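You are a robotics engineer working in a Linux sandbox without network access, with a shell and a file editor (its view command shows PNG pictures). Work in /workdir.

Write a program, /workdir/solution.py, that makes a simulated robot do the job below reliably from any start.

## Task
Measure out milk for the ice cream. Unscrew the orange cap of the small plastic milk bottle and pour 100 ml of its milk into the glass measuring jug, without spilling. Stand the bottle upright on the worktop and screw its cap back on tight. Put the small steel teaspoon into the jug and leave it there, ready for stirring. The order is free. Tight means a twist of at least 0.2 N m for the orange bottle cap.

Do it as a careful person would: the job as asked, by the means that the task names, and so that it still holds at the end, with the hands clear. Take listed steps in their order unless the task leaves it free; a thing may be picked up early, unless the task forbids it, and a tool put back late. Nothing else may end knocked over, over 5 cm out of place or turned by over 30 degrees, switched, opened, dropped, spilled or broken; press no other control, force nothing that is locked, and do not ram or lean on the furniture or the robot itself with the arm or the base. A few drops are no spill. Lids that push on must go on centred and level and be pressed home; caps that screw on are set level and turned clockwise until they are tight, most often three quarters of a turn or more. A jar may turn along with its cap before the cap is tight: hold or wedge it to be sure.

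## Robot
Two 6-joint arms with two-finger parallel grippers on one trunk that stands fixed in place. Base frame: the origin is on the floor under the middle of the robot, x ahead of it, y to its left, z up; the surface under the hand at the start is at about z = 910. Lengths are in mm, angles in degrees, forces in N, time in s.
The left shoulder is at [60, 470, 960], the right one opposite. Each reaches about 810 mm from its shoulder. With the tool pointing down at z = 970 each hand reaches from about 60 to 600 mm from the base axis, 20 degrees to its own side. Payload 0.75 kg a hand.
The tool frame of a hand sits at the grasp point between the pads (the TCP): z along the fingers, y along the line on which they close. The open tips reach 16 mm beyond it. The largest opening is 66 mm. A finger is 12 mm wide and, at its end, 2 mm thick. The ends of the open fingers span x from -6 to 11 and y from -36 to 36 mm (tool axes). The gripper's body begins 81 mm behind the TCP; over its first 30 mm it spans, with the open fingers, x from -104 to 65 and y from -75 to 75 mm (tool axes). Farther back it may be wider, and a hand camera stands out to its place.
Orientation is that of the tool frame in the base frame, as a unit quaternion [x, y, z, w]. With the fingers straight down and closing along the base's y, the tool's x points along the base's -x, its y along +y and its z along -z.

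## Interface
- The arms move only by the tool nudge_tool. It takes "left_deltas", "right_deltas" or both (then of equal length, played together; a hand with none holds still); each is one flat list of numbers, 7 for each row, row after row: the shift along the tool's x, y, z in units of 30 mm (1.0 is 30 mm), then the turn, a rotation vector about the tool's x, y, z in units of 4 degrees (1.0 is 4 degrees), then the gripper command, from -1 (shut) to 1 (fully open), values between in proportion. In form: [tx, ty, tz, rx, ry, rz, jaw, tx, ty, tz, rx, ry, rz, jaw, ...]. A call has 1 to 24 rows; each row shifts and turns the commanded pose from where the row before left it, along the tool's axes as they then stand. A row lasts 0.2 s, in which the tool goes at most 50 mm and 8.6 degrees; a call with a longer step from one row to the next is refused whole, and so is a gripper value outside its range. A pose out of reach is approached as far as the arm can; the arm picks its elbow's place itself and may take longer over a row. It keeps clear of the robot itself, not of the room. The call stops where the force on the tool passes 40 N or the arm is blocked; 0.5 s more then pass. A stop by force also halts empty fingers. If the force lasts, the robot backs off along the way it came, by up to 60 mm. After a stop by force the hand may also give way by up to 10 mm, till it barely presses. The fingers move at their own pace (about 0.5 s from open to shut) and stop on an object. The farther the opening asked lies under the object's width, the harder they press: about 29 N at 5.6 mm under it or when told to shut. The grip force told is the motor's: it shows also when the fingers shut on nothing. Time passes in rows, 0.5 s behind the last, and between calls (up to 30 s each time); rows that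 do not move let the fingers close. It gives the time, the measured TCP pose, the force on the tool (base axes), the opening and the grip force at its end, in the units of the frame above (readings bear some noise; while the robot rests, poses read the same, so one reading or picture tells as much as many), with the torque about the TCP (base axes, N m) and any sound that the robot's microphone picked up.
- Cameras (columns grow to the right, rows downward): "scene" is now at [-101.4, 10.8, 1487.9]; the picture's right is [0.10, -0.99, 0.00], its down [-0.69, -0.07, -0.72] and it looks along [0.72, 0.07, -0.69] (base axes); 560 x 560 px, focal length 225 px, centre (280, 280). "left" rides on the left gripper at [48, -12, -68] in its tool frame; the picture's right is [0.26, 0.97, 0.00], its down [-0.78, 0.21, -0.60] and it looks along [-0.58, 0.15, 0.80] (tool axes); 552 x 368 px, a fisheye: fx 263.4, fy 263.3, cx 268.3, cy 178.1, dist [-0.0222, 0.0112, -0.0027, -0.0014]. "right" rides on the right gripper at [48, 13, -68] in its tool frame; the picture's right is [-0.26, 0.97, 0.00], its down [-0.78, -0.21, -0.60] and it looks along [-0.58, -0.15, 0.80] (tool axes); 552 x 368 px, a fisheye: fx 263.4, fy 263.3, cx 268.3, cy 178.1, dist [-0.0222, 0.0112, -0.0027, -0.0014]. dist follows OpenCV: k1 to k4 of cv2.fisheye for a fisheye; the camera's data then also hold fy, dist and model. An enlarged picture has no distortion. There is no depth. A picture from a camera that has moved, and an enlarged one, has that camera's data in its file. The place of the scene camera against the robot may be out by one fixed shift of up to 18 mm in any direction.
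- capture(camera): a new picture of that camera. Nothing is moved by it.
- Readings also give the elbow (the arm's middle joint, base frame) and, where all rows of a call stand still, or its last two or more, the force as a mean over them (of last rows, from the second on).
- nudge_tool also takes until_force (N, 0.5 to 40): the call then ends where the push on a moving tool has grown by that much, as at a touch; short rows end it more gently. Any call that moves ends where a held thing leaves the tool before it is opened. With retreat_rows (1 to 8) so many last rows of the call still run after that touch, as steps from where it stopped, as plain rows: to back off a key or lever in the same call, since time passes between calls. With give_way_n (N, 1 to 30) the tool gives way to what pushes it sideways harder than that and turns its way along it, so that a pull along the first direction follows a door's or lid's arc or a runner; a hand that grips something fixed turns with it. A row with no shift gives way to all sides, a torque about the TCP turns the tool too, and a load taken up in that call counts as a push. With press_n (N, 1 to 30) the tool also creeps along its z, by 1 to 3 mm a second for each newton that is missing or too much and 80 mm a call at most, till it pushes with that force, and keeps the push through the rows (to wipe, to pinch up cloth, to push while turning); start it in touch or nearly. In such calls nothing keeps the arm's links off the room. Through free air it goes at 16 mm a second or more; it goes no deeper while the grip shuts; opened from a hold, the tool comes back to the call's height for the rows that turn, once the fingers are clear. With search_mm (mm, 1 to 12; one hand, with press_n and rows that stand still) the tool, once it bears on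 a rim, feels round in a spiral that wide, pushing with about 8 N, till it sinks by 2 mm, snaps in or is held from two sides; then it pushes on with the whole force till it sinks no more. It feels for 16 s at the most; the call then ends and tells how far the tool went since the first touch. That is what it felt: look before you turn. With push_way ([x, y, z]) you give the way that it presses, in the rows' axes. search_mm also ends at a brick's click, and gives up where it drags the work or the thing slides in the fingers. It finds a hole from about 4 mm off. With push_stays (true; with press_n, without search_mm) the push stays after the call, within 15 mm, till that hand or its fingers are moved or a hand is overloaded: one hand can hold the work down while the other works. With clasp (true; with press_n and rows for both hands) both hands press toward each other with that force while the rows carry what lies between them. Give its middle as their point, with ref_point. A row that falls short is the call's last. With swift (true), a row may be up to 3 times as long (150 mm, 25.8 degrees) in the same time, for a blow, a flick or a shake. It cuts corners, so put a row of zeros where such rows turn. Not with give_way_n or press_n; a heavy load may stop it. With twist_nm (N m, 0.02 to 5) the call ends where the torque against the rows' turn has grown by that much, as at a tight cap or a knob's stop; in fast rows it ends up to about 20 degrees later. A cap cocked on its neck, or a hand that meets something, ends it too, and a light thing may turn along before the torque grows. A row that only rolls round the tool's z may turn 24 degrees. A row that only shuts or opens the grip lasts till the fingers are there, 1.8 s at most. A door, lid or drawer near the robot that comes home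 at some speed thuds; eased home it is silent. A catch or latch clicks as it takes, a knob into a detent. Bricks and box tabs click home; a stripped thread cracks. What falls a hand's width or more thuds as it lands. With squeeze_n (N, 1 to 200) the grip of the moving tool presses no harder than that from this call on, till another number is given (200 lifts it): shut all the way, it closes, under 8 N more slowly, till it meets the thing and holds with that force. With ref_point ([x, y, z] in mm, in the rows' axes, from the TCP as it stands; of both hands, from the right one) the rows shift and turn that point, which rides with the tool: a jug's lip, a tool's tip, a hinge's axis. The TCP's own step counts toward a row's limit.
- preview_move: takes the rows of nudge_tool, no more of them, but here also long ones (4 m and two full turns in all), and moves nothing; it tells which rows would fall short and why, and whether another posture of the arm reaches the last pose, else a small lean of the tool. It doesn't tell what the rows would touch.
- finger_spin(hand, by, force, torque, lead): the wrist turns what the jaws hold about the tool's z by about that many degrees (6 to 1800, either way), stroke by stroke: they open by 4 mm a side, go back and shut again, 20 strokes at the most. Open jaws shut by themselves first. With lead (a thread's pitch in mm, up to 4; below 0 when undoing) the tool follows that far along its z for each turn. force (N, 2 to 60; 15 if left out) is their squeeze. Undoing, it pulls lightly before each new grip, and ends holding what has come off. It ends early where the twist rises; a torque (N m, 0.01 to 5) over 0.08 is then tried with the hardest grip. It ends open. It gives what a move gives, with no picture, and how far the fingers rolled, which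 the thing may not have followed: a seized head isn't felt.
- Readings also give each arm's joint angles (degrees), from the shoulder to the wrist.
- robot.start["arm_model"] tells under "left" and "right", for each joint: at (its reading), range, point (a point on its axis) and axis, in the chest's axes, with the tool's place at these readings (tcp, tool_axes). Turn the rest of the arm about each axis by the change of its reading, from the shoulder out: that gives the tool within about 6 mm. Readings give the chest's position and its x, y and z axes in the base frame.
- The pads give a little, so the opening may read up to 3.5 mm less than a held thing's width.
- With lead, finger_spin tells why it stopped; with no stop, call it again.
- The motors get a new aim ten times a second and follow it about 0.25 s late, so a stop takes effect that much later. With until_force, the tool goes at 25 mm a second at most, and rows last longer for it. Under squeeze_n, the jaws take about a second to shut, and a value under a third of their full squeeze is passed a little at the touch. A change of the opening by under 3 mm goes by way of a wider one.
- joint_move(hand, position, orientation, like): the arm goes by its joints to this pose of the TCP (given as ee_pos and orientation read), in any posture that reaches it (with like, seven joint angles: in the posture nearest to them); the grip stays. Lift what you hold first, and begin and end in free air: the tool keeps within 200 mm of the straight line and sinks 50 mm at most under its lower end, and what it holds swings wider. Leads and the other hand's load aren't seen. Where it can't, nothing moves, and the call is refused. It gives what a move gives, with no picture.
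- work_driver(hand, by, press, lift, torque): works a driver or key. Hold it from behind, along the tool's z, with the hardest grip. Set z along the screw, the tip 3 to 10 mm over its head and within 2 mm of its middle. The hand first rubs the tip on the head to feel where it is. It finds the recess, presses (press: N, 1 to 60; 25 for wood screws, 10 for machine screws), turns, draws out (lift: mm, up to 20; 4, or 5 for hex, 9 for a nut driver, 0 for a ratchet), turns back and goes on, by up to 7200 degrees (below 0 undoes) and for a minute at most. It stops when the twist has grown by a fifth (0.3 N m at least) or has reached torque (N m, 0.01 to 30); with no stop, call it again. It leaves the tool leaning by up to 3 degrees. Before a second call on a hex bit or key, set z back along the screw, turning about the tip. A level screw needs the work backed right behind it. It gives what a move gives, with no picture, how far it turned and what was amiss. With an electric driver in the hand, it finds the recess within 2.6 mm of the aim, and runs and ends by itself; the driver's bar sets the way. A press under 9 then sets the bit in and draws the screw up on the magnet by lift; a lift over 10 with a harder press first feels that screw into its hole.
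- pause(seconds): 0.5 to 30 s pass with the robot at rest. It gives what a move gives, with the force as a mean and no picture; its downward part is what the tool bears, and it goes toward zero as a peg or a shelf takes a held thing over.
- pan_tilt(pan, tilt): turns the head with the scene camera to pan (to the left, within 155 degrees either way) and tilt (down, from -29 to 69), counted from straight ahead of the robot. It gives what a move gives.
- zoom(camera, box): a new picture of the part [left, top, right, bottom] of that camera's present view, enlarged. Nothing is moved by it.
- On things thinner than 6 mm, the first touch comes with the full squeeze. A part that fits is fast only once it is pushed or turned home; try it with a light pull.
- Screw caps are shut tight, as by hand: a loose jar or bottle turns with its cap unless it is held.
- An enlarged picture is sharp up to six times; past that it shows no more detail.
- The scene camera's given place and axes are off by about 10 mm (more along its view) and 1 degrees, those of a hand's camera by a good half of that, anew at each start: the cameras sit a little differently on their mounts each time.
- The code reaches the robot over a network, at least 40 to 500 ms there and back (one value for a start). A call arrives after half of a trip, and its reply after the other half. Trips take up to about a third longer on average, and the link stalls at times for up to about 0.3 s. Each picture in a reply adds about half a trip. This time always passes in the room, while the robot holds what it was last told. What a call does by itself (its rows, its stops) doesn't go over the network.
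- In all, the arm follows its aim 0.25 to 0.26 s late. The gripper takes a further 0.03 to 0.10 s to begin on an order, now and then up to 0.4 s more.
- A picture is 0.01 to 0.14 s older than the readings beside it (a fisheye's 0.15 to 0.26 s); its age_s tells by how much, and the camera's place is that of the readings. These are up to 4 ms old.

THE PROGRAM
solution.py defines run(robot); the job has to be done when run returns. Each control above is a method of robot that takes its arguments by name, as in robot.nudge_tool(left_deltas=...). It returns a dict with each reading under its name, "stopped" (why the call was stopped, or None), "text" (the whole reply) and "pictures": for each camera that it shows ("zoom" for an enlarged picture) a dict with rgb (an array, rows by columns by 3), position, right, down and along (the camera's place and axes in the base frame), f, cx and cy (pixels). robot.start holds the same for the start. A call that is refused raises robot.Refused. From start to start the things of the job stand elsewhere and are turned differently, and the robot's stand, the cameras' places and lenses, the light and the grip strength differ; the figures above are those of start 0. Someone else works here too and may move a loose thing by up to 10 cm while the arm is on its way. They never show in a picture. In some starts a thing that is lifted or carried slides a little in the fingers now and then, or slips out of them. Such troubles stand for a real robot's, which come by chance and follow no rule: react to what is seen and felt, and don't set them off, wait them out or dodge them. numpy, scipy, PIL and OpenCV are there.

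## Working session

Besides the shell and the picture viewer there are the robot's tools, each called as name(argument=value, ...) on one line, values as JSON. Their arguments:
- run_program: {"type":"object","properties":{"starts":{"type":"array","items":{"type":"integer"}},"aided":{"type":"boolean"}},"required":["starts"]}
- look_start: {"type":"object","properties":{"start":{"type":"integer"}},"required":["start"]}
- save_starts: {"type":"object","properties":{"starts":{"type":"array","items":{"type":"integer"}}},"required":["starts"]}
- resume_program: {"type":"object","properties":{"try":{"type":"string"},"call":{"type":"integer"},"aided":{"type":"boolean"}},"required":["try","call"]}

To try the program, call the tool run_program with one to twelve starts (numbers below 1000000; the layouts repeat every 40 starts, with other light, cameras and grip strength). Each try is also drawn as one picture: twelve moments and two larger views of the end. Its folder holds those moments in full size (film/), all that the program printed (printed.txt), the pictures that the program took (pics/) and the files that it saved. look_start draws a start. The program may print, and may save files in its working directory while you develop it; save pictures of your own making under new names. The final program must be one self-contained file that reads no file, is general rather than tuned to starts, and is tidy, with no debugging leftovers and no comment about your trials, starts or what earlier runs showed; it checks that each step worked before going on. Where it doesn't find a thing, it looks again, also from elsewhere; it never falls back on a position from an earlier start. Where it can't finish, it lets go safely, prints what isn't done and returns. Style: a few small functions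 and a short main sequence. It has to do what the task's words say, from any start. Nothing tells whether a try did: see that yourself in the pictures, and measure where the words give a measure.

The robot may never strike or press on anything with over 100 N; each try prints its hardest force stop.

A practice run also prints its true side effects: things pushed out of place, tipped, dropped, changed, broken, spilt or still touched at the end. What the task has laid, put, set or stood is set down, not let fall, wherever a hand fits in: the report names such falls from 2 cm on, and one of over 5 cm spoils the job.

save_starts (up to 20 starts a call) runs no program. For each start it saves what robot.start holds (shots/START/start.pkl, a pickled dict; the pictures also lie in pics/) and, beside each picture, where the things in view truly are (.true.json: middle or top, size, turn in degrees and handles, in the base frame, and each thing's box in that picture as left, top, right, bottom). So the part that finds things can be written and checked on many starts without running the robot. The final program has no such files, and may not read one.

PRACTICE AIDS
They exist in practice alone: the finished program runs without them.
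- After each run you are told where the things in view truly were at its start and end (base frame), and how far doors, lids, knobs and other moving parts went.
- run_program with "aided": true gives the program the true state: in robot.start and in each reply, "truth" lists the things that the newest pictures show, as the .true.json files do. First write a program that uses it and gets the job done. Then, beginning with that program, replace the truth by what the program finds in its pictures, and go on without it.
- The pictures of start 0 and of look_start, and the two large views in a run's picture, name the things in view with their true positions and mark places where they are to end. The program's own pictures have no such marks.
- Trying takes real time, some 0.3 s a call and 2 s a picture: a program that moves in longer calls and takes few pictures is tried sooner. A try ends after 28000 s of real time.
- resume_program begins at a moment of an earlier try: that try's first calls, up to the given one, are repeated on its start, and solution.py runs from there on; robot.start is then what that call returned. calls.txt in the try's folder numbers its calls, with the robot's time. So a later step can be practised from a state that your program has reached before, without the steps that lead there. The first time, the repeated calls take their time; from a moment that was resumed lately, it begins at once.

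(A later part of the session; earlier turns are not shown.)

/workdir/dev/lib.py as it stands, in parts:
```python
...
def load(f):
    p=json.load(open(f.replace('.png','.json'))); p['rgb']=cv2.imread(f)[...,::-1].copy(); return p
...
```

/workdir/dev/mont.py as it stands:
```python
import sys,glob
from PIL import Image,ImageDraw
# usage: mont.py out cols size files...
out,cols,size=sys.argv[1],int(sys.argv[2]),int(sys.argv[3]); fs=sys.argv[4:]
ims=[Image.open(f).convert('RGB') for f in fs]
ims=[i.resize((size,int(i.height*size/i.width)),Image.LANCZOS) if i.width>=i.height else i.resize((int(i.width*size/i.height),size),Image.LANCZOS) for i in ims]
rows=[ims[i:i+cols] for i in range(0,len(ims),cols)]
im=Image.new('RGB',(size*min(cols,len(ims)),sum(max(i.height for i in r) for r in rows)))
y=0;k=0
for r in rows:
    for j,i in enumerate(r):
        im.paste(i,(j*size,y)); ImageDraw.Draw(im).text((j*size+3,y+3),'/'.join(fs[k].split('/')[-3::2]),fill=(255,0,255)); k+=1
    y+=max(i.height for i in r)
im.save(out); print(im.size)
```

```bash
cd /workdir; ls runs | tail -8; ls runs/027_start39; cut -c1-230 runs/027_start39/log.txt | grep -v " slack " | head -150
```

```text
024_start62
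024_start67
025_start0
025_start3
026_start0
027_start0
027_start26
027_start39
calls.txt
f005_jug.jpg
f005_jug.pkl
f008_jug.jpg
f008_jug.pkl
f011_bottle.jpg
f011_bottle.pkl
f014_teaspoon.jpg
f014_teaspoon.pkl
f017_jug.jpg
f017_jug.pkl
f018_jug.jpg
f018_jug.pkl
f021_teaspoon.jpg
f021_teaspoon.pkl
f025_teaspoon.jpg
f025_teaspoon.pkl
f028_teaspoon.jpg
f028_teaspoon.pkl
f032_teaspoon.jpg
f032_teaspoon.pkl
f035_teaspoon.jpg
f035_teaspoon.pkl
f039_teaspoon.jpg
f039_teaspoon.pkl
f042_teaspoon.jpg
f042_teaspoon.pkl
f044_teaspoon.jpg
f044_teaspoon.pkl
f046_teaspoon.jpg
f046_teaspoon.pkl
f067_teaspoon.jpg
f067_teaspoon.pkl
f070_teaspoon.jpg
f070_teaspoon.pkl
f072_teaspoon.jpg
f072_teaspoon.pkl
f085_jug.jpg
f085_jug.pkl
f088_jug.jpg
f088_jug.pkl
f090_jug_shape.jpg
f090_jug_shape.pkl
film
film.png
log.txt
pics
printed.txt
solution.py
   1.3#5 find jug 0.83 [579.7 122.5 895.4] r[ -0.2  -0.4 -88.6] ng jug:[566.0, 149.0, 968.0],-89.0,0
   1.3#8 find jug 0.78 [578.4 126.1 910.1] r[ -0.    0.  -88.6] ng jug:[566.0, 149.0, 968.0],-89.0,0
   1.3#11 find bottle 0.77 [617.1 -41.4 904.7] r[0.1 0.4 0.2] bottle:[597.0, -42.0, 1000.0],-43.0,0
   1.3#14 find teaspoon 0.73 [449.6  58.  902.5] r[ 0.1  0.1 97.1] aspoon:[424.0, 124.0, 917.0],101.0,0
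  14.5#15 l p=[ 420.5  231.8 1151.9] dp=[0.3 0.7 1.9] dR=[ 0.3 -0.3  0.1] q=[34 -4 82 -1 72  0] F=[-10.5, 8.1, -7.7] M=[0.27, 0.25, 0.07] w=66.0
  15.3#16 l p=[ 420.4  230.7 1148.9] dp=[ 0.2 -0.4 -1.1] dR=[ 0.4 -0.3 -0. ] q=[34 -4 83 -1 71  0] F=[0.6, -1.8, 5.5] M=[0.08, 0.07, 0.0] w=66.0
  15.3#17 find jug 0.51 [570.2 114.9 920.1] r[ -2.4  -2.2 -87.9] ng jug:[566.0, 149.0, 968.0],-89.0,0
  15.3#18 find jug 0.8 [578.6 126.1 910. ] r[ -0.   -0.  -88.7] ng jug:[566.0, 149.0, 968.0],-89.0,0
  22.2#19 l p=[ 376.8  161.5 1138.2] dp=[ 1.9 -1.6 -1.6] dR=[-0.  -0.8 -0.3] q=[ 51  30  31 -17 125 140] F=[-15.0, 22.2, -20.2] M=[-1.19, -1.09, -0.53] w=66.0
  24.3#20 l p=[ 419.   110.  1025.2] dp=[0.6 0.8 1.1] dR=[0.4 0.5 0.5] q=[ 51  44  29 -14 115 145] F=[-16.5, 18.7, -8.3] M=[0.16, 0.0, 0.01] w=66.0
  24.3#21 find teaspoon 0.52 [442.2  63.4 904.9] r[  0.1  -0.2 102.4] aspoon:[424.0, 124.0, 917.0],101.0,0
  28.3#22 l p=[ 373.8  164.  1140.5] dp=[-1.1  0.9  0.8] dR=[-0.2 -0.3 -0.1] q=[ 51  30  31 -17 125 140] F=[16.7, -18.4, 11.7] M=[-0.46, -0.38, -0.21] w=66.0
  32.4#23 l p=[ 300.5  468.9 1161.7] dp=[ 0.5 -1.1  3.7] dR=[-0.6 -1.1 -0.1] q=[  0 -20  90   3 108   1] F=[11.7, -1.2, 9.9] M=[0.1, 0.34, 0.0] w=66.0
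  33.3#24 l p=[ 295.1  470.9 1159.1] dp=[-4.9  0.9  1.1] dR=[0.2 0.7 0.4] q=[  0 -20  91   2 109   1] F=[4.4, 1.6, 5.1] M=[-0.11, -0.34, -0.07] w=66.0
  33.3#25 find teaspoon 0.74 [449.3  57.9 902.7] r[ 0.1  0.1 97.1] aspoon:[424.0, 124.0, 917.0],101.0,0
  39.1#26 l p=[ 372.6  164.8 1141.4] dp=[-2.2  1.8  1.7] dR=[ 0.3 -0.7 -0.1] q=[ 51  29  32 -17 125 140] F=[-4.2, 6.9, -4.5] M=[-0.19, -0.07, -0.17] w=66.0
  41.2#27 l p=[ 421.5  106.7 1021.7] dp=[ 3.2 -2.4 -2.5] dR=[-0.   0.1  0.1] q=[ 51  44  29 -14 114 144] F=[-17.3, 19.9, -7.6] M=[0.36, 0.18, 0.09] w=66.0
  41.2#28 find teaspoon 0.54 [443.2  58.5 907.6] r[  0.2  -0.3 102.5] aspoon:[424.0, 124.0, 917.0],101.0,0
  45.2#29 l p=[ 377.9  159.5 1131.9] dp=[ 3.1 -3.4 -7.8] dR=[ 0.2  0.  -0.1] q=[ 51  31  31 -17 125 140] F=[3.4, -1.7, -9.9] M=[-1.57, -1.49, -0.6] w=66.0
  49.2#30 l p=[ 301.   468.5 1164.8] dp=[ 1.  -1.5  6.8] dR=[-0.3 -1.2 -0.3] q=[  0 -20  90   2 108   1] F=[10.5, -0.3, 11.0] M=[0.08, 0.35, 0.02] w=66.0
  50.1#31 l p=[ 299.9  471.3 1158. ] dp=[-0.1  1.3  0. ] dR=[-0.3 -0.2 -0.1] q=[ -1 -20  91   2 108   0] F=[-0.3, -1.4, 5.5] M=[0.0, 0.16, -0.01] w=66.0
  50.1#32 find teaspoon 0.75 [448.9  57.8 902.8] r[ 0.1  0.1 96.9] aspoon:[424.0, 124.0, 917.0],101.0,0
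  55.9#33 TEXT ['left hand out of reach, approached as far as the arm can: row 16 (row 16: joint 5 at its end (1 is at the shoulder); short by 10.0 mm and 2.0 degrees)']
  55.9#33 l p=[ 376.   176.  1141.9] dp=[ 1.5 13.   2.2] dR=[ 0.8  1.2 -1.9] q=[ 50  28  34 -17 125 137] F=[-1.4, 3.3, -0.4] M=[-0.11, 0.04, -0.08] w=66.0
  58.0#34 l p=[ 413.4  107.3 1016.3] dp=[-4.7 -1.8 -7.9] dR=[ 0.6  0.8 -1.5] q=[ 52  42  35 -14 111 144] F=[-16.0, 21.3, -6.5] M=[0.33, 0.15, 0.08] w=66.0
  58.0#35 find teaspoon 0.51 [438.5  94.4 872.5] r[ -0.    0.  101.5] aspoon:[424.0, 124.0, 917.0],101.0,0
  62.2#36 l p=[ 374.3  166.5 1140.8] dp=[-0.2  3.5  1.1] dR=[-0.2  0.2 -0.8] q=[ 51  29  32 -17 125 139] F=[3.2, -2.7, -8.6] M=[-1.12, -1.03, -0.39] w=66.0
  66.2#37 l p=[ 322.3  477.4 1166.2] dp=[22.3  7.4  8.2] dR=[-0.5  1.7 -1.2] q=[ -2 -14  84   2 111  -2] F=[11.6, -0.7, 10.1] M=[0.12, 0.32, 0.04] w=66.0
  67.1#38 l p=[ 317.3  475.1 1165. ] dp=[17.3  5.1  7. ] dR=[-0.1 -0.3 -0.8] q=[ -1 -17  86   2 109  -1] F=[11.0, 1.8, 10.6] M=[-0.09, 0.34, -0.06] w=66.0
  67.1#39 find teaspoon 0.75 [449.3  57.9 902.8] r[ 0.1  0.  97.1] aspoon:[424.0, 124.0, 917.0],101.0,0
  72.1#40 l p=[ 359.4  154.1 1140.9] dp=[-15.4  -8.9   1.2] dR=[ 0.  -1.1 -0.3] q=[ 54  29  33 -17 125 143] F=[-13.4, 19.0, -15.9] M=[-0.09, 0.01, -0.13] w=66.0
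  74.2#41 l p=[ 417.1  103.9 1015.2] dp=[-1.2 -5.2 -8.9] dR=[-0.2 -0.5  0.1] q=[ 52  43  34 -14 111 146] F=[-16.0, 20.9, -6.9] M=[0.3, 0.13, 0.07] w=66.0
  74.2#42 find teaspoon 0.58 [439.1  83.8 884.6] r[ -0.1   0.  102.1] aspoon:[424.0, 124.0, 917.0],101.0,0
  77.9#43 l p=[430.  120.4 981.2] dp=[-0.9  1.1 10.2] dR=[ 0.8  1.4 -1.5] q=[ 40  22  75  11  70 146] F=[16.3, -14.1, 2.1] M=[0.25, 0.15, -0.06] w=66.0
  77.9#44 find teaspoon 0.67 [440.2  60.7 902.9] r[ -0.2   0.1 102.6] aspoon:[424.0, 124.0, 917.0],101.0,0
  82.1#45 l p=[422.5  84.1 963. ] dp=[-8.1 -7.2 -8. ] dR=[ 0.6 -0.4 -0.5] q=[ 53  47  36 -14 105 147] F=[-16.9, 22.5, -7.3] M=[-0.26, -0.05, -0.03] w=66.0
  82.1#46 find teaspoon 0.77 [439.3  62.1 904.4] r[  0.1  -0.3 102.1] aspoon:[424.0, 124.0, 917.0],101.0,0
  85.6#47 l p=[429.1  99.2 947.6] dp=[-0.8  6.5  8.4] dR=[ 0.1 -0.6  0.5] q=[ 51  43  45 -14  99 148] F=[19.3, -24.2, 3.3] M=[0.35, 0.1, 0.09] w=42.9
  86.6#48 l p=[434.3  86.2 934.2] dp=[ 4.4 -6.4 -1. ] dR=[-1.  -0.9 -0.2] q=[ 51  47  42 -14  98 147] F=[-16.0, 20.4, -2.3] M=[0.32, 0.15, 0.09] w=42.9
  87.5#49 l p=[428.   92.6 928.6] dp=[-2.  -0.  -2.6] dR=[ 0.4  0.2 -0.3] q=[ 52  46  45 -14  97 148] F=[19.8, -26.1, 2.8] M=[0.13, 0.17, 0.08] w=42.9
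  88.4#50 l p=[427.5  93.3 928.6] dp=[-2.5  0.6  1.3] dR=[-0.   0.1 -0.2] q=[ 51  45  46 -13  96 148] F=[16.5, -24.5, 3.9] M=[0.36, 0.23, 0.04] w=43.2
  89.2#51 l p=[435.6  86.5 928.7] dp=[ 5.7 -6.2  5.5] dR=[-1.5 -1.1 -0.2] q=[ 51  46  44 -13  96 148] F=[-18.7, 23.3, 3.1] M=[-0.14, 0.12, -0.18] w=43.3
  90.1#52 l p=[440.9  80.4 929. ] dp=[ 5.3 -6.1  0.3] dR=[-1.  -0.9  0.3] q=[ 51  48  41 -13  96 148] F=[-17.0, 20.6, -2.5] M=[0.03, 0.0, -0.02] w=42.9
  90.1#52 l touch True [ 11.  -12.3   3.8]
  91.8#53 l grip -1 0.0
  93.5#54 l p=[441.3  80.9 967.3] dp=[ 0.4  0.5 -1.7] dR=[ 0.1 -0.   0.1] q=[ 51  49  31 -14 105 146] F=[-18.4, 22.9, -6.8] M=[-0.34, -0.12, -0.07] w=0.0
  94.8#55 l p=[439.5  82.1 942.6] dp=[-1.4  1.7 -0.4] dR=[0.2 0.4 0.1] q=[ 51  48  38 -13  99 147] F=[19.7, -24.5, 3.4] M=[0.33, 0.14, 0.09] w=0.0
  95.7#56 l p=[441.6  83.  928. ] dp=[  0.6   2.6 -11. ] dR=[1.1 0.4 0.4] q=[ 51  49  40 -14  98 148] F=[3.3, -5.4, 10.2] M=[0.17, 0.33, 0.02] w=0.0
  96.6#57 l p=[441.5  81.9 931.3] dp=[ 0.6  1.5 -3.7] dR=[ 0.4  0.3 -0.2] q=[ 51  48  40 -13  97 147] F=[20.2, -26.2, 3.2] M=[0.29, 0.14, 0.11] w=0.0
  97.5#58 l p=[440.1  81.1 929.8] dp=[-0.8  0.7 -1.2] dR=[ 0.2  0.3 -0.2] q=[ 51  48  41 -13  97 148] F=[20.9, -25.7, 2.7] M=[0.29, 0.17, 0.06] w=0.0
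  98.3#59 l p=[440.2  80.  928.5] dp=[-0.7 -0.4  1.5] dR=[-0.1  0.1 -0.2] q=[ 51  48  41 -13  96 148] F=[19.7, -22.9, 3.1] M=[0.3, 0.12, 0.04] w=0.0
  99.2#60 l p=[440.2  80.  928.2] dp=[-0.8 -0.4  5.2] dR=[-0.2 -0.2 -0.2] q=[ 51  47  42 -13  95 148] F=[17.1, -22.2, 5.0] M=[0.28, 0.25, 0.03] w=0.0
 100.1#61 l p=[439.5  79.5 928.3] dp=[-0.7 -0.5  0.1] dR=[ 0.  -0.2 -0. ] q=[ 51  47  42 -13  95 148] F=[18.4, -22.9, 2.8] M=[0.05, 0.06, 0.0] w=0.0
 100.1#61 l touch True [-1.5 -0.9 -0.7]
 101.6#62 l grip 0.3 43.0
 102.9#63 l p=[441.3  81.1 973.8] dp=[ 0.4  0.7 -0.1] dR=[-0.3 -0.3  0. ] q=[ 51  49  30 -14 105 145] F=[-19.1, 22.7, -7.4] M=[-0.31, -0.08, -0.03] w=43.0
 105.4#64 l p=[ 380.5  163.  1155.3] dp=[ 1.6  5.5 19.6] dR=[-2.  -0.8  0.4] q=[ 50  28  30 -16 123 139] F=[0.8, -2.4, -7.1] M=[-0.31, -0.17, -0.11] w=65.7
 109.4#65 l p=[ 322.5  481.7 1175.6] dp=[22.5 11.7 17.6] dR=[-0.2 -0.3 -0.1] q=[ -3 -15  83   2 111  -2] F=[11.7, 0.7, 11.0] M=[0.09, 0.34, 0.06] w=65.7
 110.3#66 l p=[ 318.   476.2 1174.7] dp=[18.   6.2 16.7] dR=[-0.1 -2.  -0.2] q=[ -1 -17  85   2 109  -1] F=[11.4, 1.6, 10.3] M=[-0.11, 0.34, -0.09] w=65.7
 110.3#67 find teaspoon 0.71 [470.3  68.  893.1] r[  0.2   0.4 102.9] aspoon:[430.0, 130.0, 917.0],107.0,5
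 116.4#68 l p=[ 400.9  113.7 1143. ] dp=[-15.3 -18.2  -2.3] dR=[-1.1 -0.1  0.1] q=[ 52  30  31 -13 110 150] F=[-14.3, 18.4, -13.2] M=[0.2, 0.28, -0.01] w=65.7
 118.5#69 l p=[ 439.5  108.5 1007.5] dp=[  3.9  -1.  -18.5] dR=[1.2 0.9 1. ] q=[ 49  30  58 -12  85 154] F=[2.3, -0.2, 5.0] M=[0.17, 0.3, 0.02] w=65.7
 118.5#70 find teaspoon 0.71 [453.   71.6 901.6] r[  0.2  -0.1 108.8] aspoon:[430.0, 130.0, 917.0],107.0,5
 122.5#71 l p=[437.6 110.4 994.3] dp=[ 0.2 -0.7 23.3] dR=[-1.4 -0.9 -1.5] q=[ 41  16  85  10  52 144] F=[14.9, -13.2, 1.6] M=[0.19, 0.14, -0.06] w=65.7
 122.5#72 find teaspoon 0.69 [452.5  67.9 902.4] r[ -0.    0.  108.5] aspoon:[430.0, 130.0, 917.0],107.0,5
 126.1#73 l p=[428.8 102.4 926.9] dp=[ -8.3  -5.2 -11.6] dR=[ 1.1  1.4 -1.5] q=[ 43  21  90  10  46 145] F=[1.9, 1.2, 8.9] M=[0.34, 0.32, -0.13] w=43.0
 127.0#74 l p=[436.4 107.3 933.1] dp=[-0.7 -0.3 -1.4] dR=[ 0.1  0.4 -0.6] q=[ 42  20  90  10  45 145] F=[12.1, -11.8, -2.7] M=[0.21, 0.19, -0.04] w=43.0
 127.9#75 l p=[437.  107.  933.9] dp=[-0.1 -0.6  3.4] dR=[-0.4 -0.1 -0.6] q=[ 42  20  91  10  44 144] F=[12.3, -12.8, -0.2] M=[0.3, -0.01, -0.01] w=43.0
 129.0#76 l p=[435.2 106.5 927.1] dp=[-1.9 -1.   0.6] dR=[-0.2 -0.1 -0.8] q=[ 42  20  91  10  43 144] F=[-2.7, 4.7, 7.7] M=[0.04, 0.3, -0.08] w=42.9
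 129.9#77 l p=[435.3 106.5 927. ] dp=[-1.8 -1.1  4.5] dR=[-0.2 -0.  -0.7] q=[ 42  20  91  10  43 144] F=[0.9, 3.1, 13.3] M=[0.24, 0.69, -0.17] w=43.0
 130.8#78 l p=[435.2 106.3 927.1] dp=[-0.1 -0.2  0.1] dR=[ 0.1 -0.1 -0.6] q=[ 42  20  91  10  43 144] F=[-0.8, 3.5, 7.2] M=[-0.11, -0.07, -0.12] w=42.8
 130.8#78 l touch True [-1.9 -1.3  2.6]
 132.4#79 l grip -1 7.1
 134.3#80 l p=[443.3  98.9 990.9] dp=[ 8.1 -7.4 23.8] dR=[-1.7 -1.3 -0.3] q=[ 42  18  83  10  51 145] F=[1.6, -2.3, -8.5] M=[-0.32, -0.21, 0.07] w=7.1
 137.4#81 l p=[ 437.1  105.  1189.7] dp=[ 2.  -1.3  9.7] dR=[-1.2 -1.1  0.9] q=[ 42  25  31   8  96 151] F=[-17.1, 15.8, -19.0] M=[-0.29, -0.2, 0.01] w=7.1
 148.1#83 l p=[ 550.4  115.5 1154.5] dp=[ -9.7 -17.3 -25.5] dR=[ 0.   3.4 -6.4] q=[  44   14   93 -124   33  -49] F=[13.3, -12.5, -1.3] M=[-0.16, -0.03, 0.23] w=7.1
 149.6#84 l p=[ 553.5  124.5 1132.4] dp=[-6.6 -8.4 -8.7] dR=[-0.9  0.9 -3.1] q=[  45   17   95 -129   40  -43] F=[1.0, -0.2, 5.2] M=[0.05, -0.03, -0.08] w=7.1
 149.6#85 find jug 0.41 [579.3 124.5 910.5] r[  0.1   0.1 -86.1] ng jug:[566.0, 147.0, 968.0],-86.0,0
 149.6#88 find jug 0.41 [579.5 124.5 910.3] r[  0.1   0.1 -86. ] ng jug:[566.0, 147.0, 968.0],-86.0,0
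 153.9#89 l p=[ 578.6  113.  1079.6] dp=[  1.9 -16.5  16.7] dR=[-3.7 -0.6 -3. ] q=[  43   22   90 -114   31  -52] F=[-12.8, 9.3, -0.2] M=[0.04, -0.26, 0.24] w=7.1
 153.9#90 fit jug_shape 0.11 [560.8 126.5 906.2] r[  0.1   0.1 -86.5] d [-11.9  -5.   -3.8]
 156.1#91 l p=[ 574.7  126.9 1031.2] dp=[-2.  -2.6  8.3] dR=[-0.1 -1.2 -1.3] q=[  43   25   95 -122   37  -45] F=[0.1, -1.0, 11.3] M=[0.33, 0.77, -0.11] w=7.1
 157.6#92 l p=[ 575.5  126.6 1033.2] dp=[-1.2 -2.9 28.3] dR=[-0.6 -3.5 -1.1] q=[  43   25   96 -126   39  -42] F=[2.4, -3.0, 21.6] M=[0.53, 1.6, -0.07] w=7.1
 163.7#93 l grip 0 26.9
 165.2#94 l p=[ 565.2  136.8 1028.3] dp=[3.1 4.3 3.4] dR=[-0.3  0.4 -0.6] q=[  43   22   99 -121   37  -45] F=[15.2, -5.9, 1.7] M=[0.48, -0.27, 0.0] w=28.6
 167.1#95 l p=[ 544.6  127.4 1135.5] dp=[-1.  -8.4 -3.8] dR=[-1.9  0.9 -1.3] q=[  46   16   97 -125   43  -44] F=[2.3, -1.0, -6.7] M=[-0.03, 0.26, -0.25] w=32.8
 174.5#97 l p=[ 310.2  469.3 1165.4] dp=[10.2 -0.7  7.4] dR=[-3.3  2.2 -6.1] q=[ -2 -16  86   5 111  -6] F=[2.0, -1.5, -6.4] M=[0.11, -0.34, 0.07] w=66.2
 175.4#98 l p=[ 306.8  466.  1158.3] dp=[ 6.8 -4.   0.3] dR=[-2.   0.5 -6.2] q=[ -1 -18  89   4 108  -5] F=[10.8, 0.9, 9.9] M=[-0.11, 0.29, -0.03] w=66.2
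```

```bash
cd /workdir; python3 -c "
import pickle
s=pickle.load(open('shots/0/start.pkl','rb'))
for j in s['arm_model']['left']['joints'] if isinstance(s['arm_model']['left'],dict) and 'joints' in s['arm_model']['left'] else [s['arm_model']['left']]: print(j)
" | cut -c1-900; cd runs/027_start39; python3 /workdir/dev/mont.py /tmp/m.png 3 520 f021_teaspoon.jpg f035_teaspoon.jpg f046_teaspoon.jpg f017_jug.jpg f085_jug.jpg f090_jug_shape.jpg
```

```text
{'at': [-0.12, -19.31, 0.0, 90.8, 0.03, 108.93, -0.18], 'range': [[-175.0, 175.0], [-104.0, 70.0], [0.0, 0.0], [2.0, 178.0], [-175.0, 175.0], [-105.0, 126.0], [-175.0, 175.0]], 'point': [[60.0, 470.0, -48.0], [60.0, 470.0, 0.0], [60.0, 470.0, 0.0], [17.0, 469.9, 302.8], [206.6, 470.3, 366.3], [301.5, 470.5, 398.1], [300.7, 470.5, 293.3]], 'axis': [[0.0, 0.0, -1.0], [-0.0022, 1.0, 0.0], [0.0, 0.0, 0.0], [-0.0022, 1.0, 0.0], [-0.9482, -0.0021, -0.3175], [-0.002, 1.0, -0.0005], [0.0072, 0.0005, 1.0]], 'slides': [False, False, False, False, False, False, False], 'tcp': [300.1, 470.4, 198.3], 'tool_axes': [[-1.0, 0.0003, 0.0064], [0.0003, 1.0, -0.0005], [-0.0064, -0.0005, -1.0]]}
(1560, 866)
```

View /tmp/m.png

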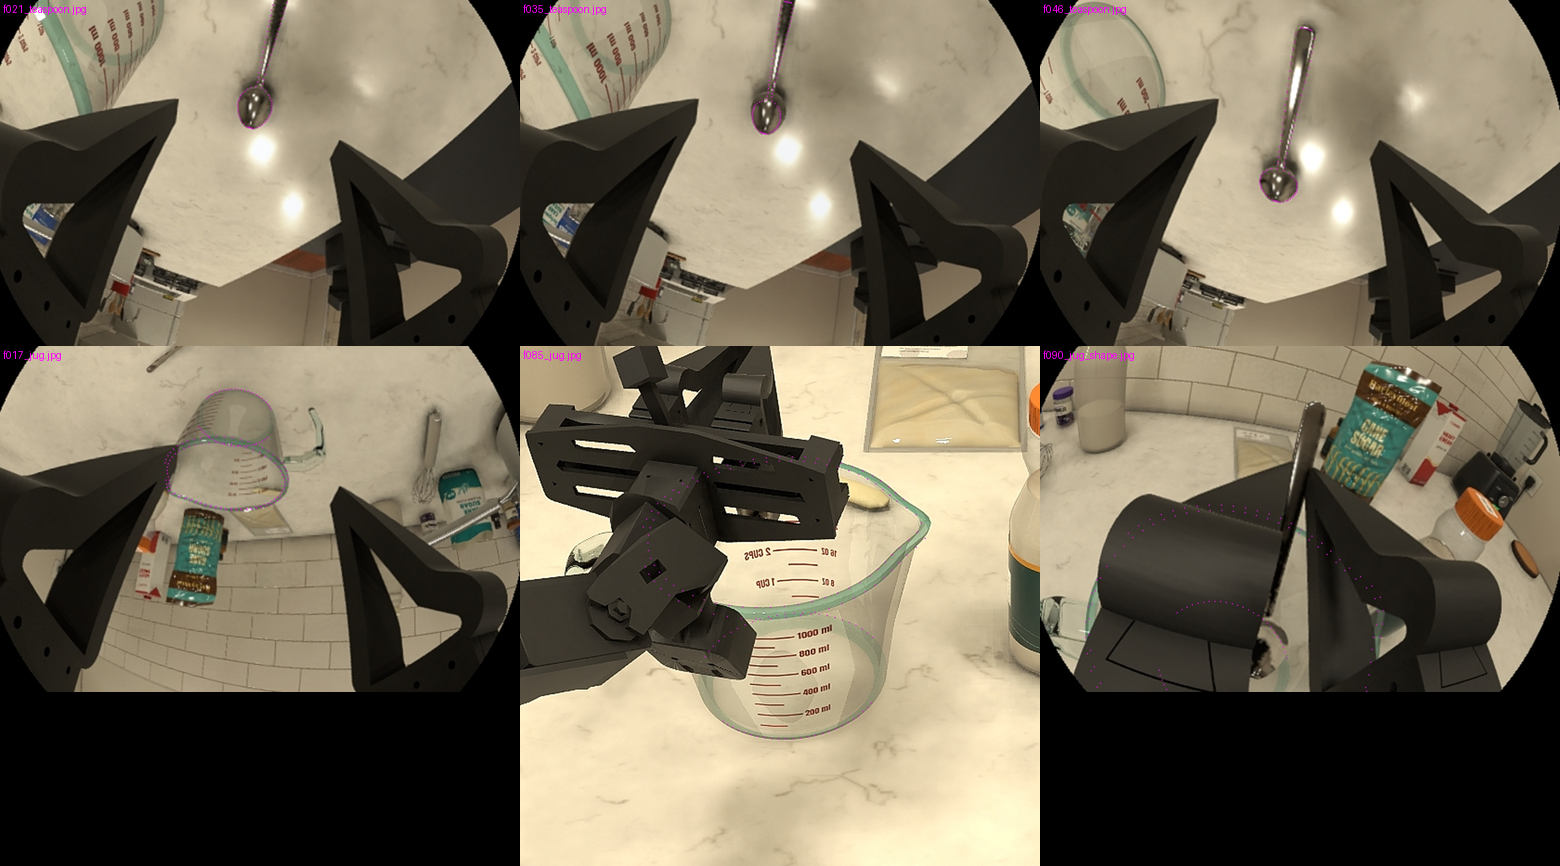

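```bash
cd /workdir; ls -lt dev | head -30; cat dev/common.py | cut -c1-220 | head -120
```

```text
total 140
-rw-r--r-- 1 agent agent   160 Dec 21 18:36 u1.py
-rw-r--r-- 1 agent agent  3965 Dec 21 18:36 hooks.py
-rwxr-xr-x 1 agent agent   406 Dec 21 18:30 b.sh
-rw-r--r-- 1 agent agent  1229 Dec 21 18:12 lib.py
-rw-r--r-- 1 agent agent  1045 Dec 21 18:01 t12.py
-rw-r--r-- 1 agent agent   320 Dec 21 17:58 t11.py
-rw-r--r-- 1 agent agent   930 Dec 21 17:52 t10.py
-rw-r--r-- 1 agent agent   829 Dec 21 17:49 t9.py
-rw-r--r-- 1 agent agent   348 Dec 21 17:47 t8.py
-rw-r--r-- 1 agent agent   744 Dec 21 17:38 t7.py
-rw-r--r-- 1 agent agent  1141 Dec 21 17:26 t5.py
-rw-r--r-- 1 agent agent  4980 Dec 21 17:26 hand.py
-rw-r--r-- 1 agent agent   199 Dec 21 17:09 t6.py
-rw-r--r-- 1 agent agent  1341 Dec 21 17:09 common.py
-rw-r--r-- 1 agent agent   221 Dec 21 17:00 t4.py
-rw-r--r-- 1 agent agent 11736 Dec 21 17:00 s011.pkl
-rwxr-xr-x 1 agent agent   260 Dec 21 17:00 mk.sh
-rw-r--r-- 1 agent agent  2207 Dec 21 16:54 t3.py
-rw-r--r-- 1 agent agent  6975 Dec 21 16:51 vis.py
-rw-r--r-- 1 agent agent  1730 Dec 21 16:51 core.py
-rw-r--r-- 1 agent agent   501 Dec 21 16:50 cal2.py
-rw-r--r-- 1 agent agent   698 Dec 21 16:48 cal.py
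-rw-r--r-- 1 agent agent  1435 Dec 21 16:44 t2.py
-rw-r--r-- 1 agent agent  1618 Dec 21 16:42 bot.py
-rw-r--r-- 1 agent agent  2193 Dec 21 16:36 fing2.py
-rw-r--r-- 1 agent agent  1437 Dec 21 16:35 fing.py
-rw-r--r-- 1 agent agent   258 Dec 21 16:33 show.sh
-rw-r--r-- 1 agent agent  4365 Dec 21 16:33 base.py
-rw-r--r-- 1 agent agent   758 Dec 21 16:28 mont.py
N=[0]
def see(A,near,new=False,**kw):
    v=A.look(); D=[]
    dr=[]; x0=np.r_[near,0,0]; x,sc=fit(v,bottle_model(v),x0,[10,10,10,4,4],(12,6,3,2),draw=dr)
    if sc<.7:
        x2,sc2=find_bottle(v,near,draw=D)
        if sc2>sc: x,sc,dr=x2,sc2,D
    N[0]+=1; save(f'fit{N[0]:02d}.png',picture(dr[0],1)); print('   saw',x,round(sc,2))
    return A.learn(x,new,**kw)
def run(robot):
  try: run2(robot)
  finally: pickle.dump(LOG,open('log.pkl','wb'))

H=175-68
def take(R,C,M,ds=(170,100,60,40)):
    for d in ds:
        R.go(C-[0,0,H]-M[:,2]*d,M,tag=f'd{d}',fix=3 if d<70 else 0); C=see(R,C,d==ds[0])
    R.go(C-[0,0,H]-M[:,2]*32,M,tag='d32',fix=3)
    R.go(C-[0,0,H]+M[:,2]*2,M,tag='in',mm=8)
    R.grip(-1); return C
def tell(A):
    T=A.truth
    print('   TRUE',[(n[:6],T[n]['centre'],T[n]['yaw'],T[n]['tilt']) for n in ('small milk bottle','orange bottle cap','teaspoon','glass measuring jug') if n in T])
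def restore(robot):
    out=[]
    for h in ('right','left'):
        A=Hand.__new__(Hand); A.__dict__.update(STATE[h]); A.robot=robot; out.append(A)
    return out
def mark(name,*hands):
    pickle.dump({h.h:{k:({a:b for a,b in v.items() if a!='pictures'} if k=='last' else v) for k,v in h.__dict__.items() if k not in('robot',)} for h in hands},open(name+'.pkl','wb'))
    print('MARK',name,max(h.last['time'] for h in hands))
```

```bash
cd /workdir; for f in t5 t7 t9 t10 t11; do echo "--- $f"; cat dev/$f.py | cut -c1-240; done; python3 dev/mont.py /tmp/m.png 3 520 runs/014_start0/pics/124_right.png runs/018_start0/pics/149_right.png runs/018_start0/pics/193_zoom.png $(ls runs/023_start0/pics/23*.png | head -6)
```

```text
--- t5
def run2(robot):
    R,L=restore(robot); R.read(robot.start); L.read(robot.start)
    sc=View(robot.capture(camera='scene')['pictures']['scene'])
    J=np.array([627.5,85,960.]); JR=J+[24,-5,0]
    def shots(tag):
        zoom_at(robot,sc,J,47); v=L.look(); zoom_at(robot,v,J-[0,0,30],70,'left'); R.look(); print('PIC',tag)
    R.reset(); L.reset(); R.lag[:,0]+=[0,1.2,0,-1.5,1,2]; R.doubt(); p0=R.p-[0,0,12]
    R.go(p0+[0,0,40],tag='lift',mm=10,fix=2); R.look(); tell(R)
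    R.go(p0+[0,0,150],tag='lift',fix=1); R.look(); tell(R)
    M=side(14,12); AZ=rot("z",14); JR=JR-[12,0,0]
    def pose(th):
        return np.r_[(JR-AZ[:,1]*150)[:2],1026+np.interp(th,[0,60],[88,62])],turn(-th*AZ[:,0])@M
    R.swing(*pose(0),tag='at')
    for th in (30,55): R.go(*pose(th),tag=f'th{th}',fix=1)
    mark('m3',R,L)
    for th in (60,64,68,71,74,77):
        R.go(*pose(th),tag=f'th{th}',deg=1); r=robot.pause(seconds=3); R.look(); tell(R); zoom_at(robot,sc,J+[0,-50,50],60)
    shots('after')
    for th in (55,30,0): R.go(*pose(th),tag=f'th{th}')
    robot.pause(seconds=3); shots('upright'); zoom_at(robot,sc,R.p-[24,-5,-20],47)
    mark('m4',R,L)
--- t7
def run2(robot):
    R,L=restore(robot); R.read(robot.start); L.read(robot.start)
    R.look(); print([t for n,t in R.truth.items() if n in('small milk bottle','glass measuring jug','steel pot')])
    M=side(38,12); W=np.array([381.,112,987])
    R.swing(W+[0,0,125],M,'back'); R.go(W+[0,0,25],M,tag='pre',fix=1)
    for k in range(8):
        R.go(W+[0,0,10-5*k],M,tag='down',free=False); R.look(); tell(R)
        if R.p[2]-(W[2]+10-5*k)>6: break
    R.aim=R.q.copy(); R.doubt(); R.grip(1); R.look(); tell(R); R.grip(-1); R.look(); tell(R)
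    Mc=side(-55,90)@rot('z',-150)
    L.swing(np.array([362.4,115.1,1140]),Mc,'over'); L.look(); tell(L)
    L.go(np.array([362.4,115.1,1115]),Mc,tag='over',fix=2); L.look(); tell(L)
    mark('m5',R,L)
--- t9
def tell(A):
    T=A.truth
    print('   TRUE',[(n[:6],T[n]['centre'],T[n]['yaw'],T[n]['tilt']) for n in ('small milk bottle','orange bottle cap') if n in T])
def run2(robot):
    R,L=restore(robot); R.read(robot.start); L.read(robot.start)
    Mc=side(-55,90)@rot('z',-150); P=np.array([362.4,115.1,1095.4])
    for dz in (8,3,-1,-5):
        L.go(P+[0,0,dz],Mc,tag='down',mm=3,free=dz>5); L.look(); tell(L)
    for k in range(10):
        r=robot.nudge_tool(left_deltas=[0,0,0,0,0,1,-1]*8,twist_nm=.3); L.read(r); L.rep('turn'); L.look(); tell(L)
        if r['stopped']: break
    r=robot.pause(seconds=1); print(r['text'])
    r=robot.nudge_tool(left_deltas=[0,0,0,0,0,.1,-1]*4); L.read(r); L.rep('more'); L.look(); tell(L)
    r=robot.nudge_tool(left_deltas=[0,0,0,0,0,.1,-1]*4); L.read(r); L.rep('more'); L.look(); tell(L)
--- t10
def tell(A):
    T=A.truth
    print('   TRUE',[(n[:6],T[n]['centre'],T[n]['yaw'],T[n]['tilt']) for n in ('small milk bottle','orange bottle cap') if n in T])
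def run2(robot):
    R,L=restore(robot); R.read(robot.start); L.read(robot.start)
    for off,tilt in (([2.5,0,0],0),([0,4,0],0),([-4,-4,0],0),([0,0,0],3),([0,0,0],6)):
        print('==',off,tilt)
        Mc=rot('x',tilt)@side(-55,90)@rot('z',-150); P=np.array([362.4,115.1,1095.4])+off+[0,-tilt*.27,0]
        L.go(P+[0,0,20],Mc,tag='over',fix=2); L.go(P+[0,0,14],Mc,tag='over',fix=2); L.look(); tell(L)
        L.go(P+[0,0,-8],Mc,tag='down',mm=3,free=False); L.look(); tell(L)
        r=L.go(R=Mc@rot('z',70),tag='turn',free=False,deg=6); L.look(); tell(L)
        L.go(L.p+[0,0,12],tag='pull',free=False); L.look(); tell(L)
        L.go(P+[0,0,0],tag='pull',free=False)
        r=L.go(R=Mc,tag='unturn',free=False,deg=6); L.go(P+[0,0,20],tag='up'); L.look(); tell(L)
--- t11
def run2(robot):
    R,L=restore(robot); R.read(robot.start); L.read(robot.start)
    Mc=side(-55,90)@rot('z',-150); P=np.array([362.4,115.1,1095.4])
    for dx,dz in ((0,30),(-25,30),(-25,50),(-15,40)):
        L.go(P+[0,0,dz]+Mc[:,0]*dx,Mc,tag='view',fix=1); v=L.look(); tell(L); zoom_at(robot,v,P-[0,0,22],75,'left')
(1560, 1560)
```

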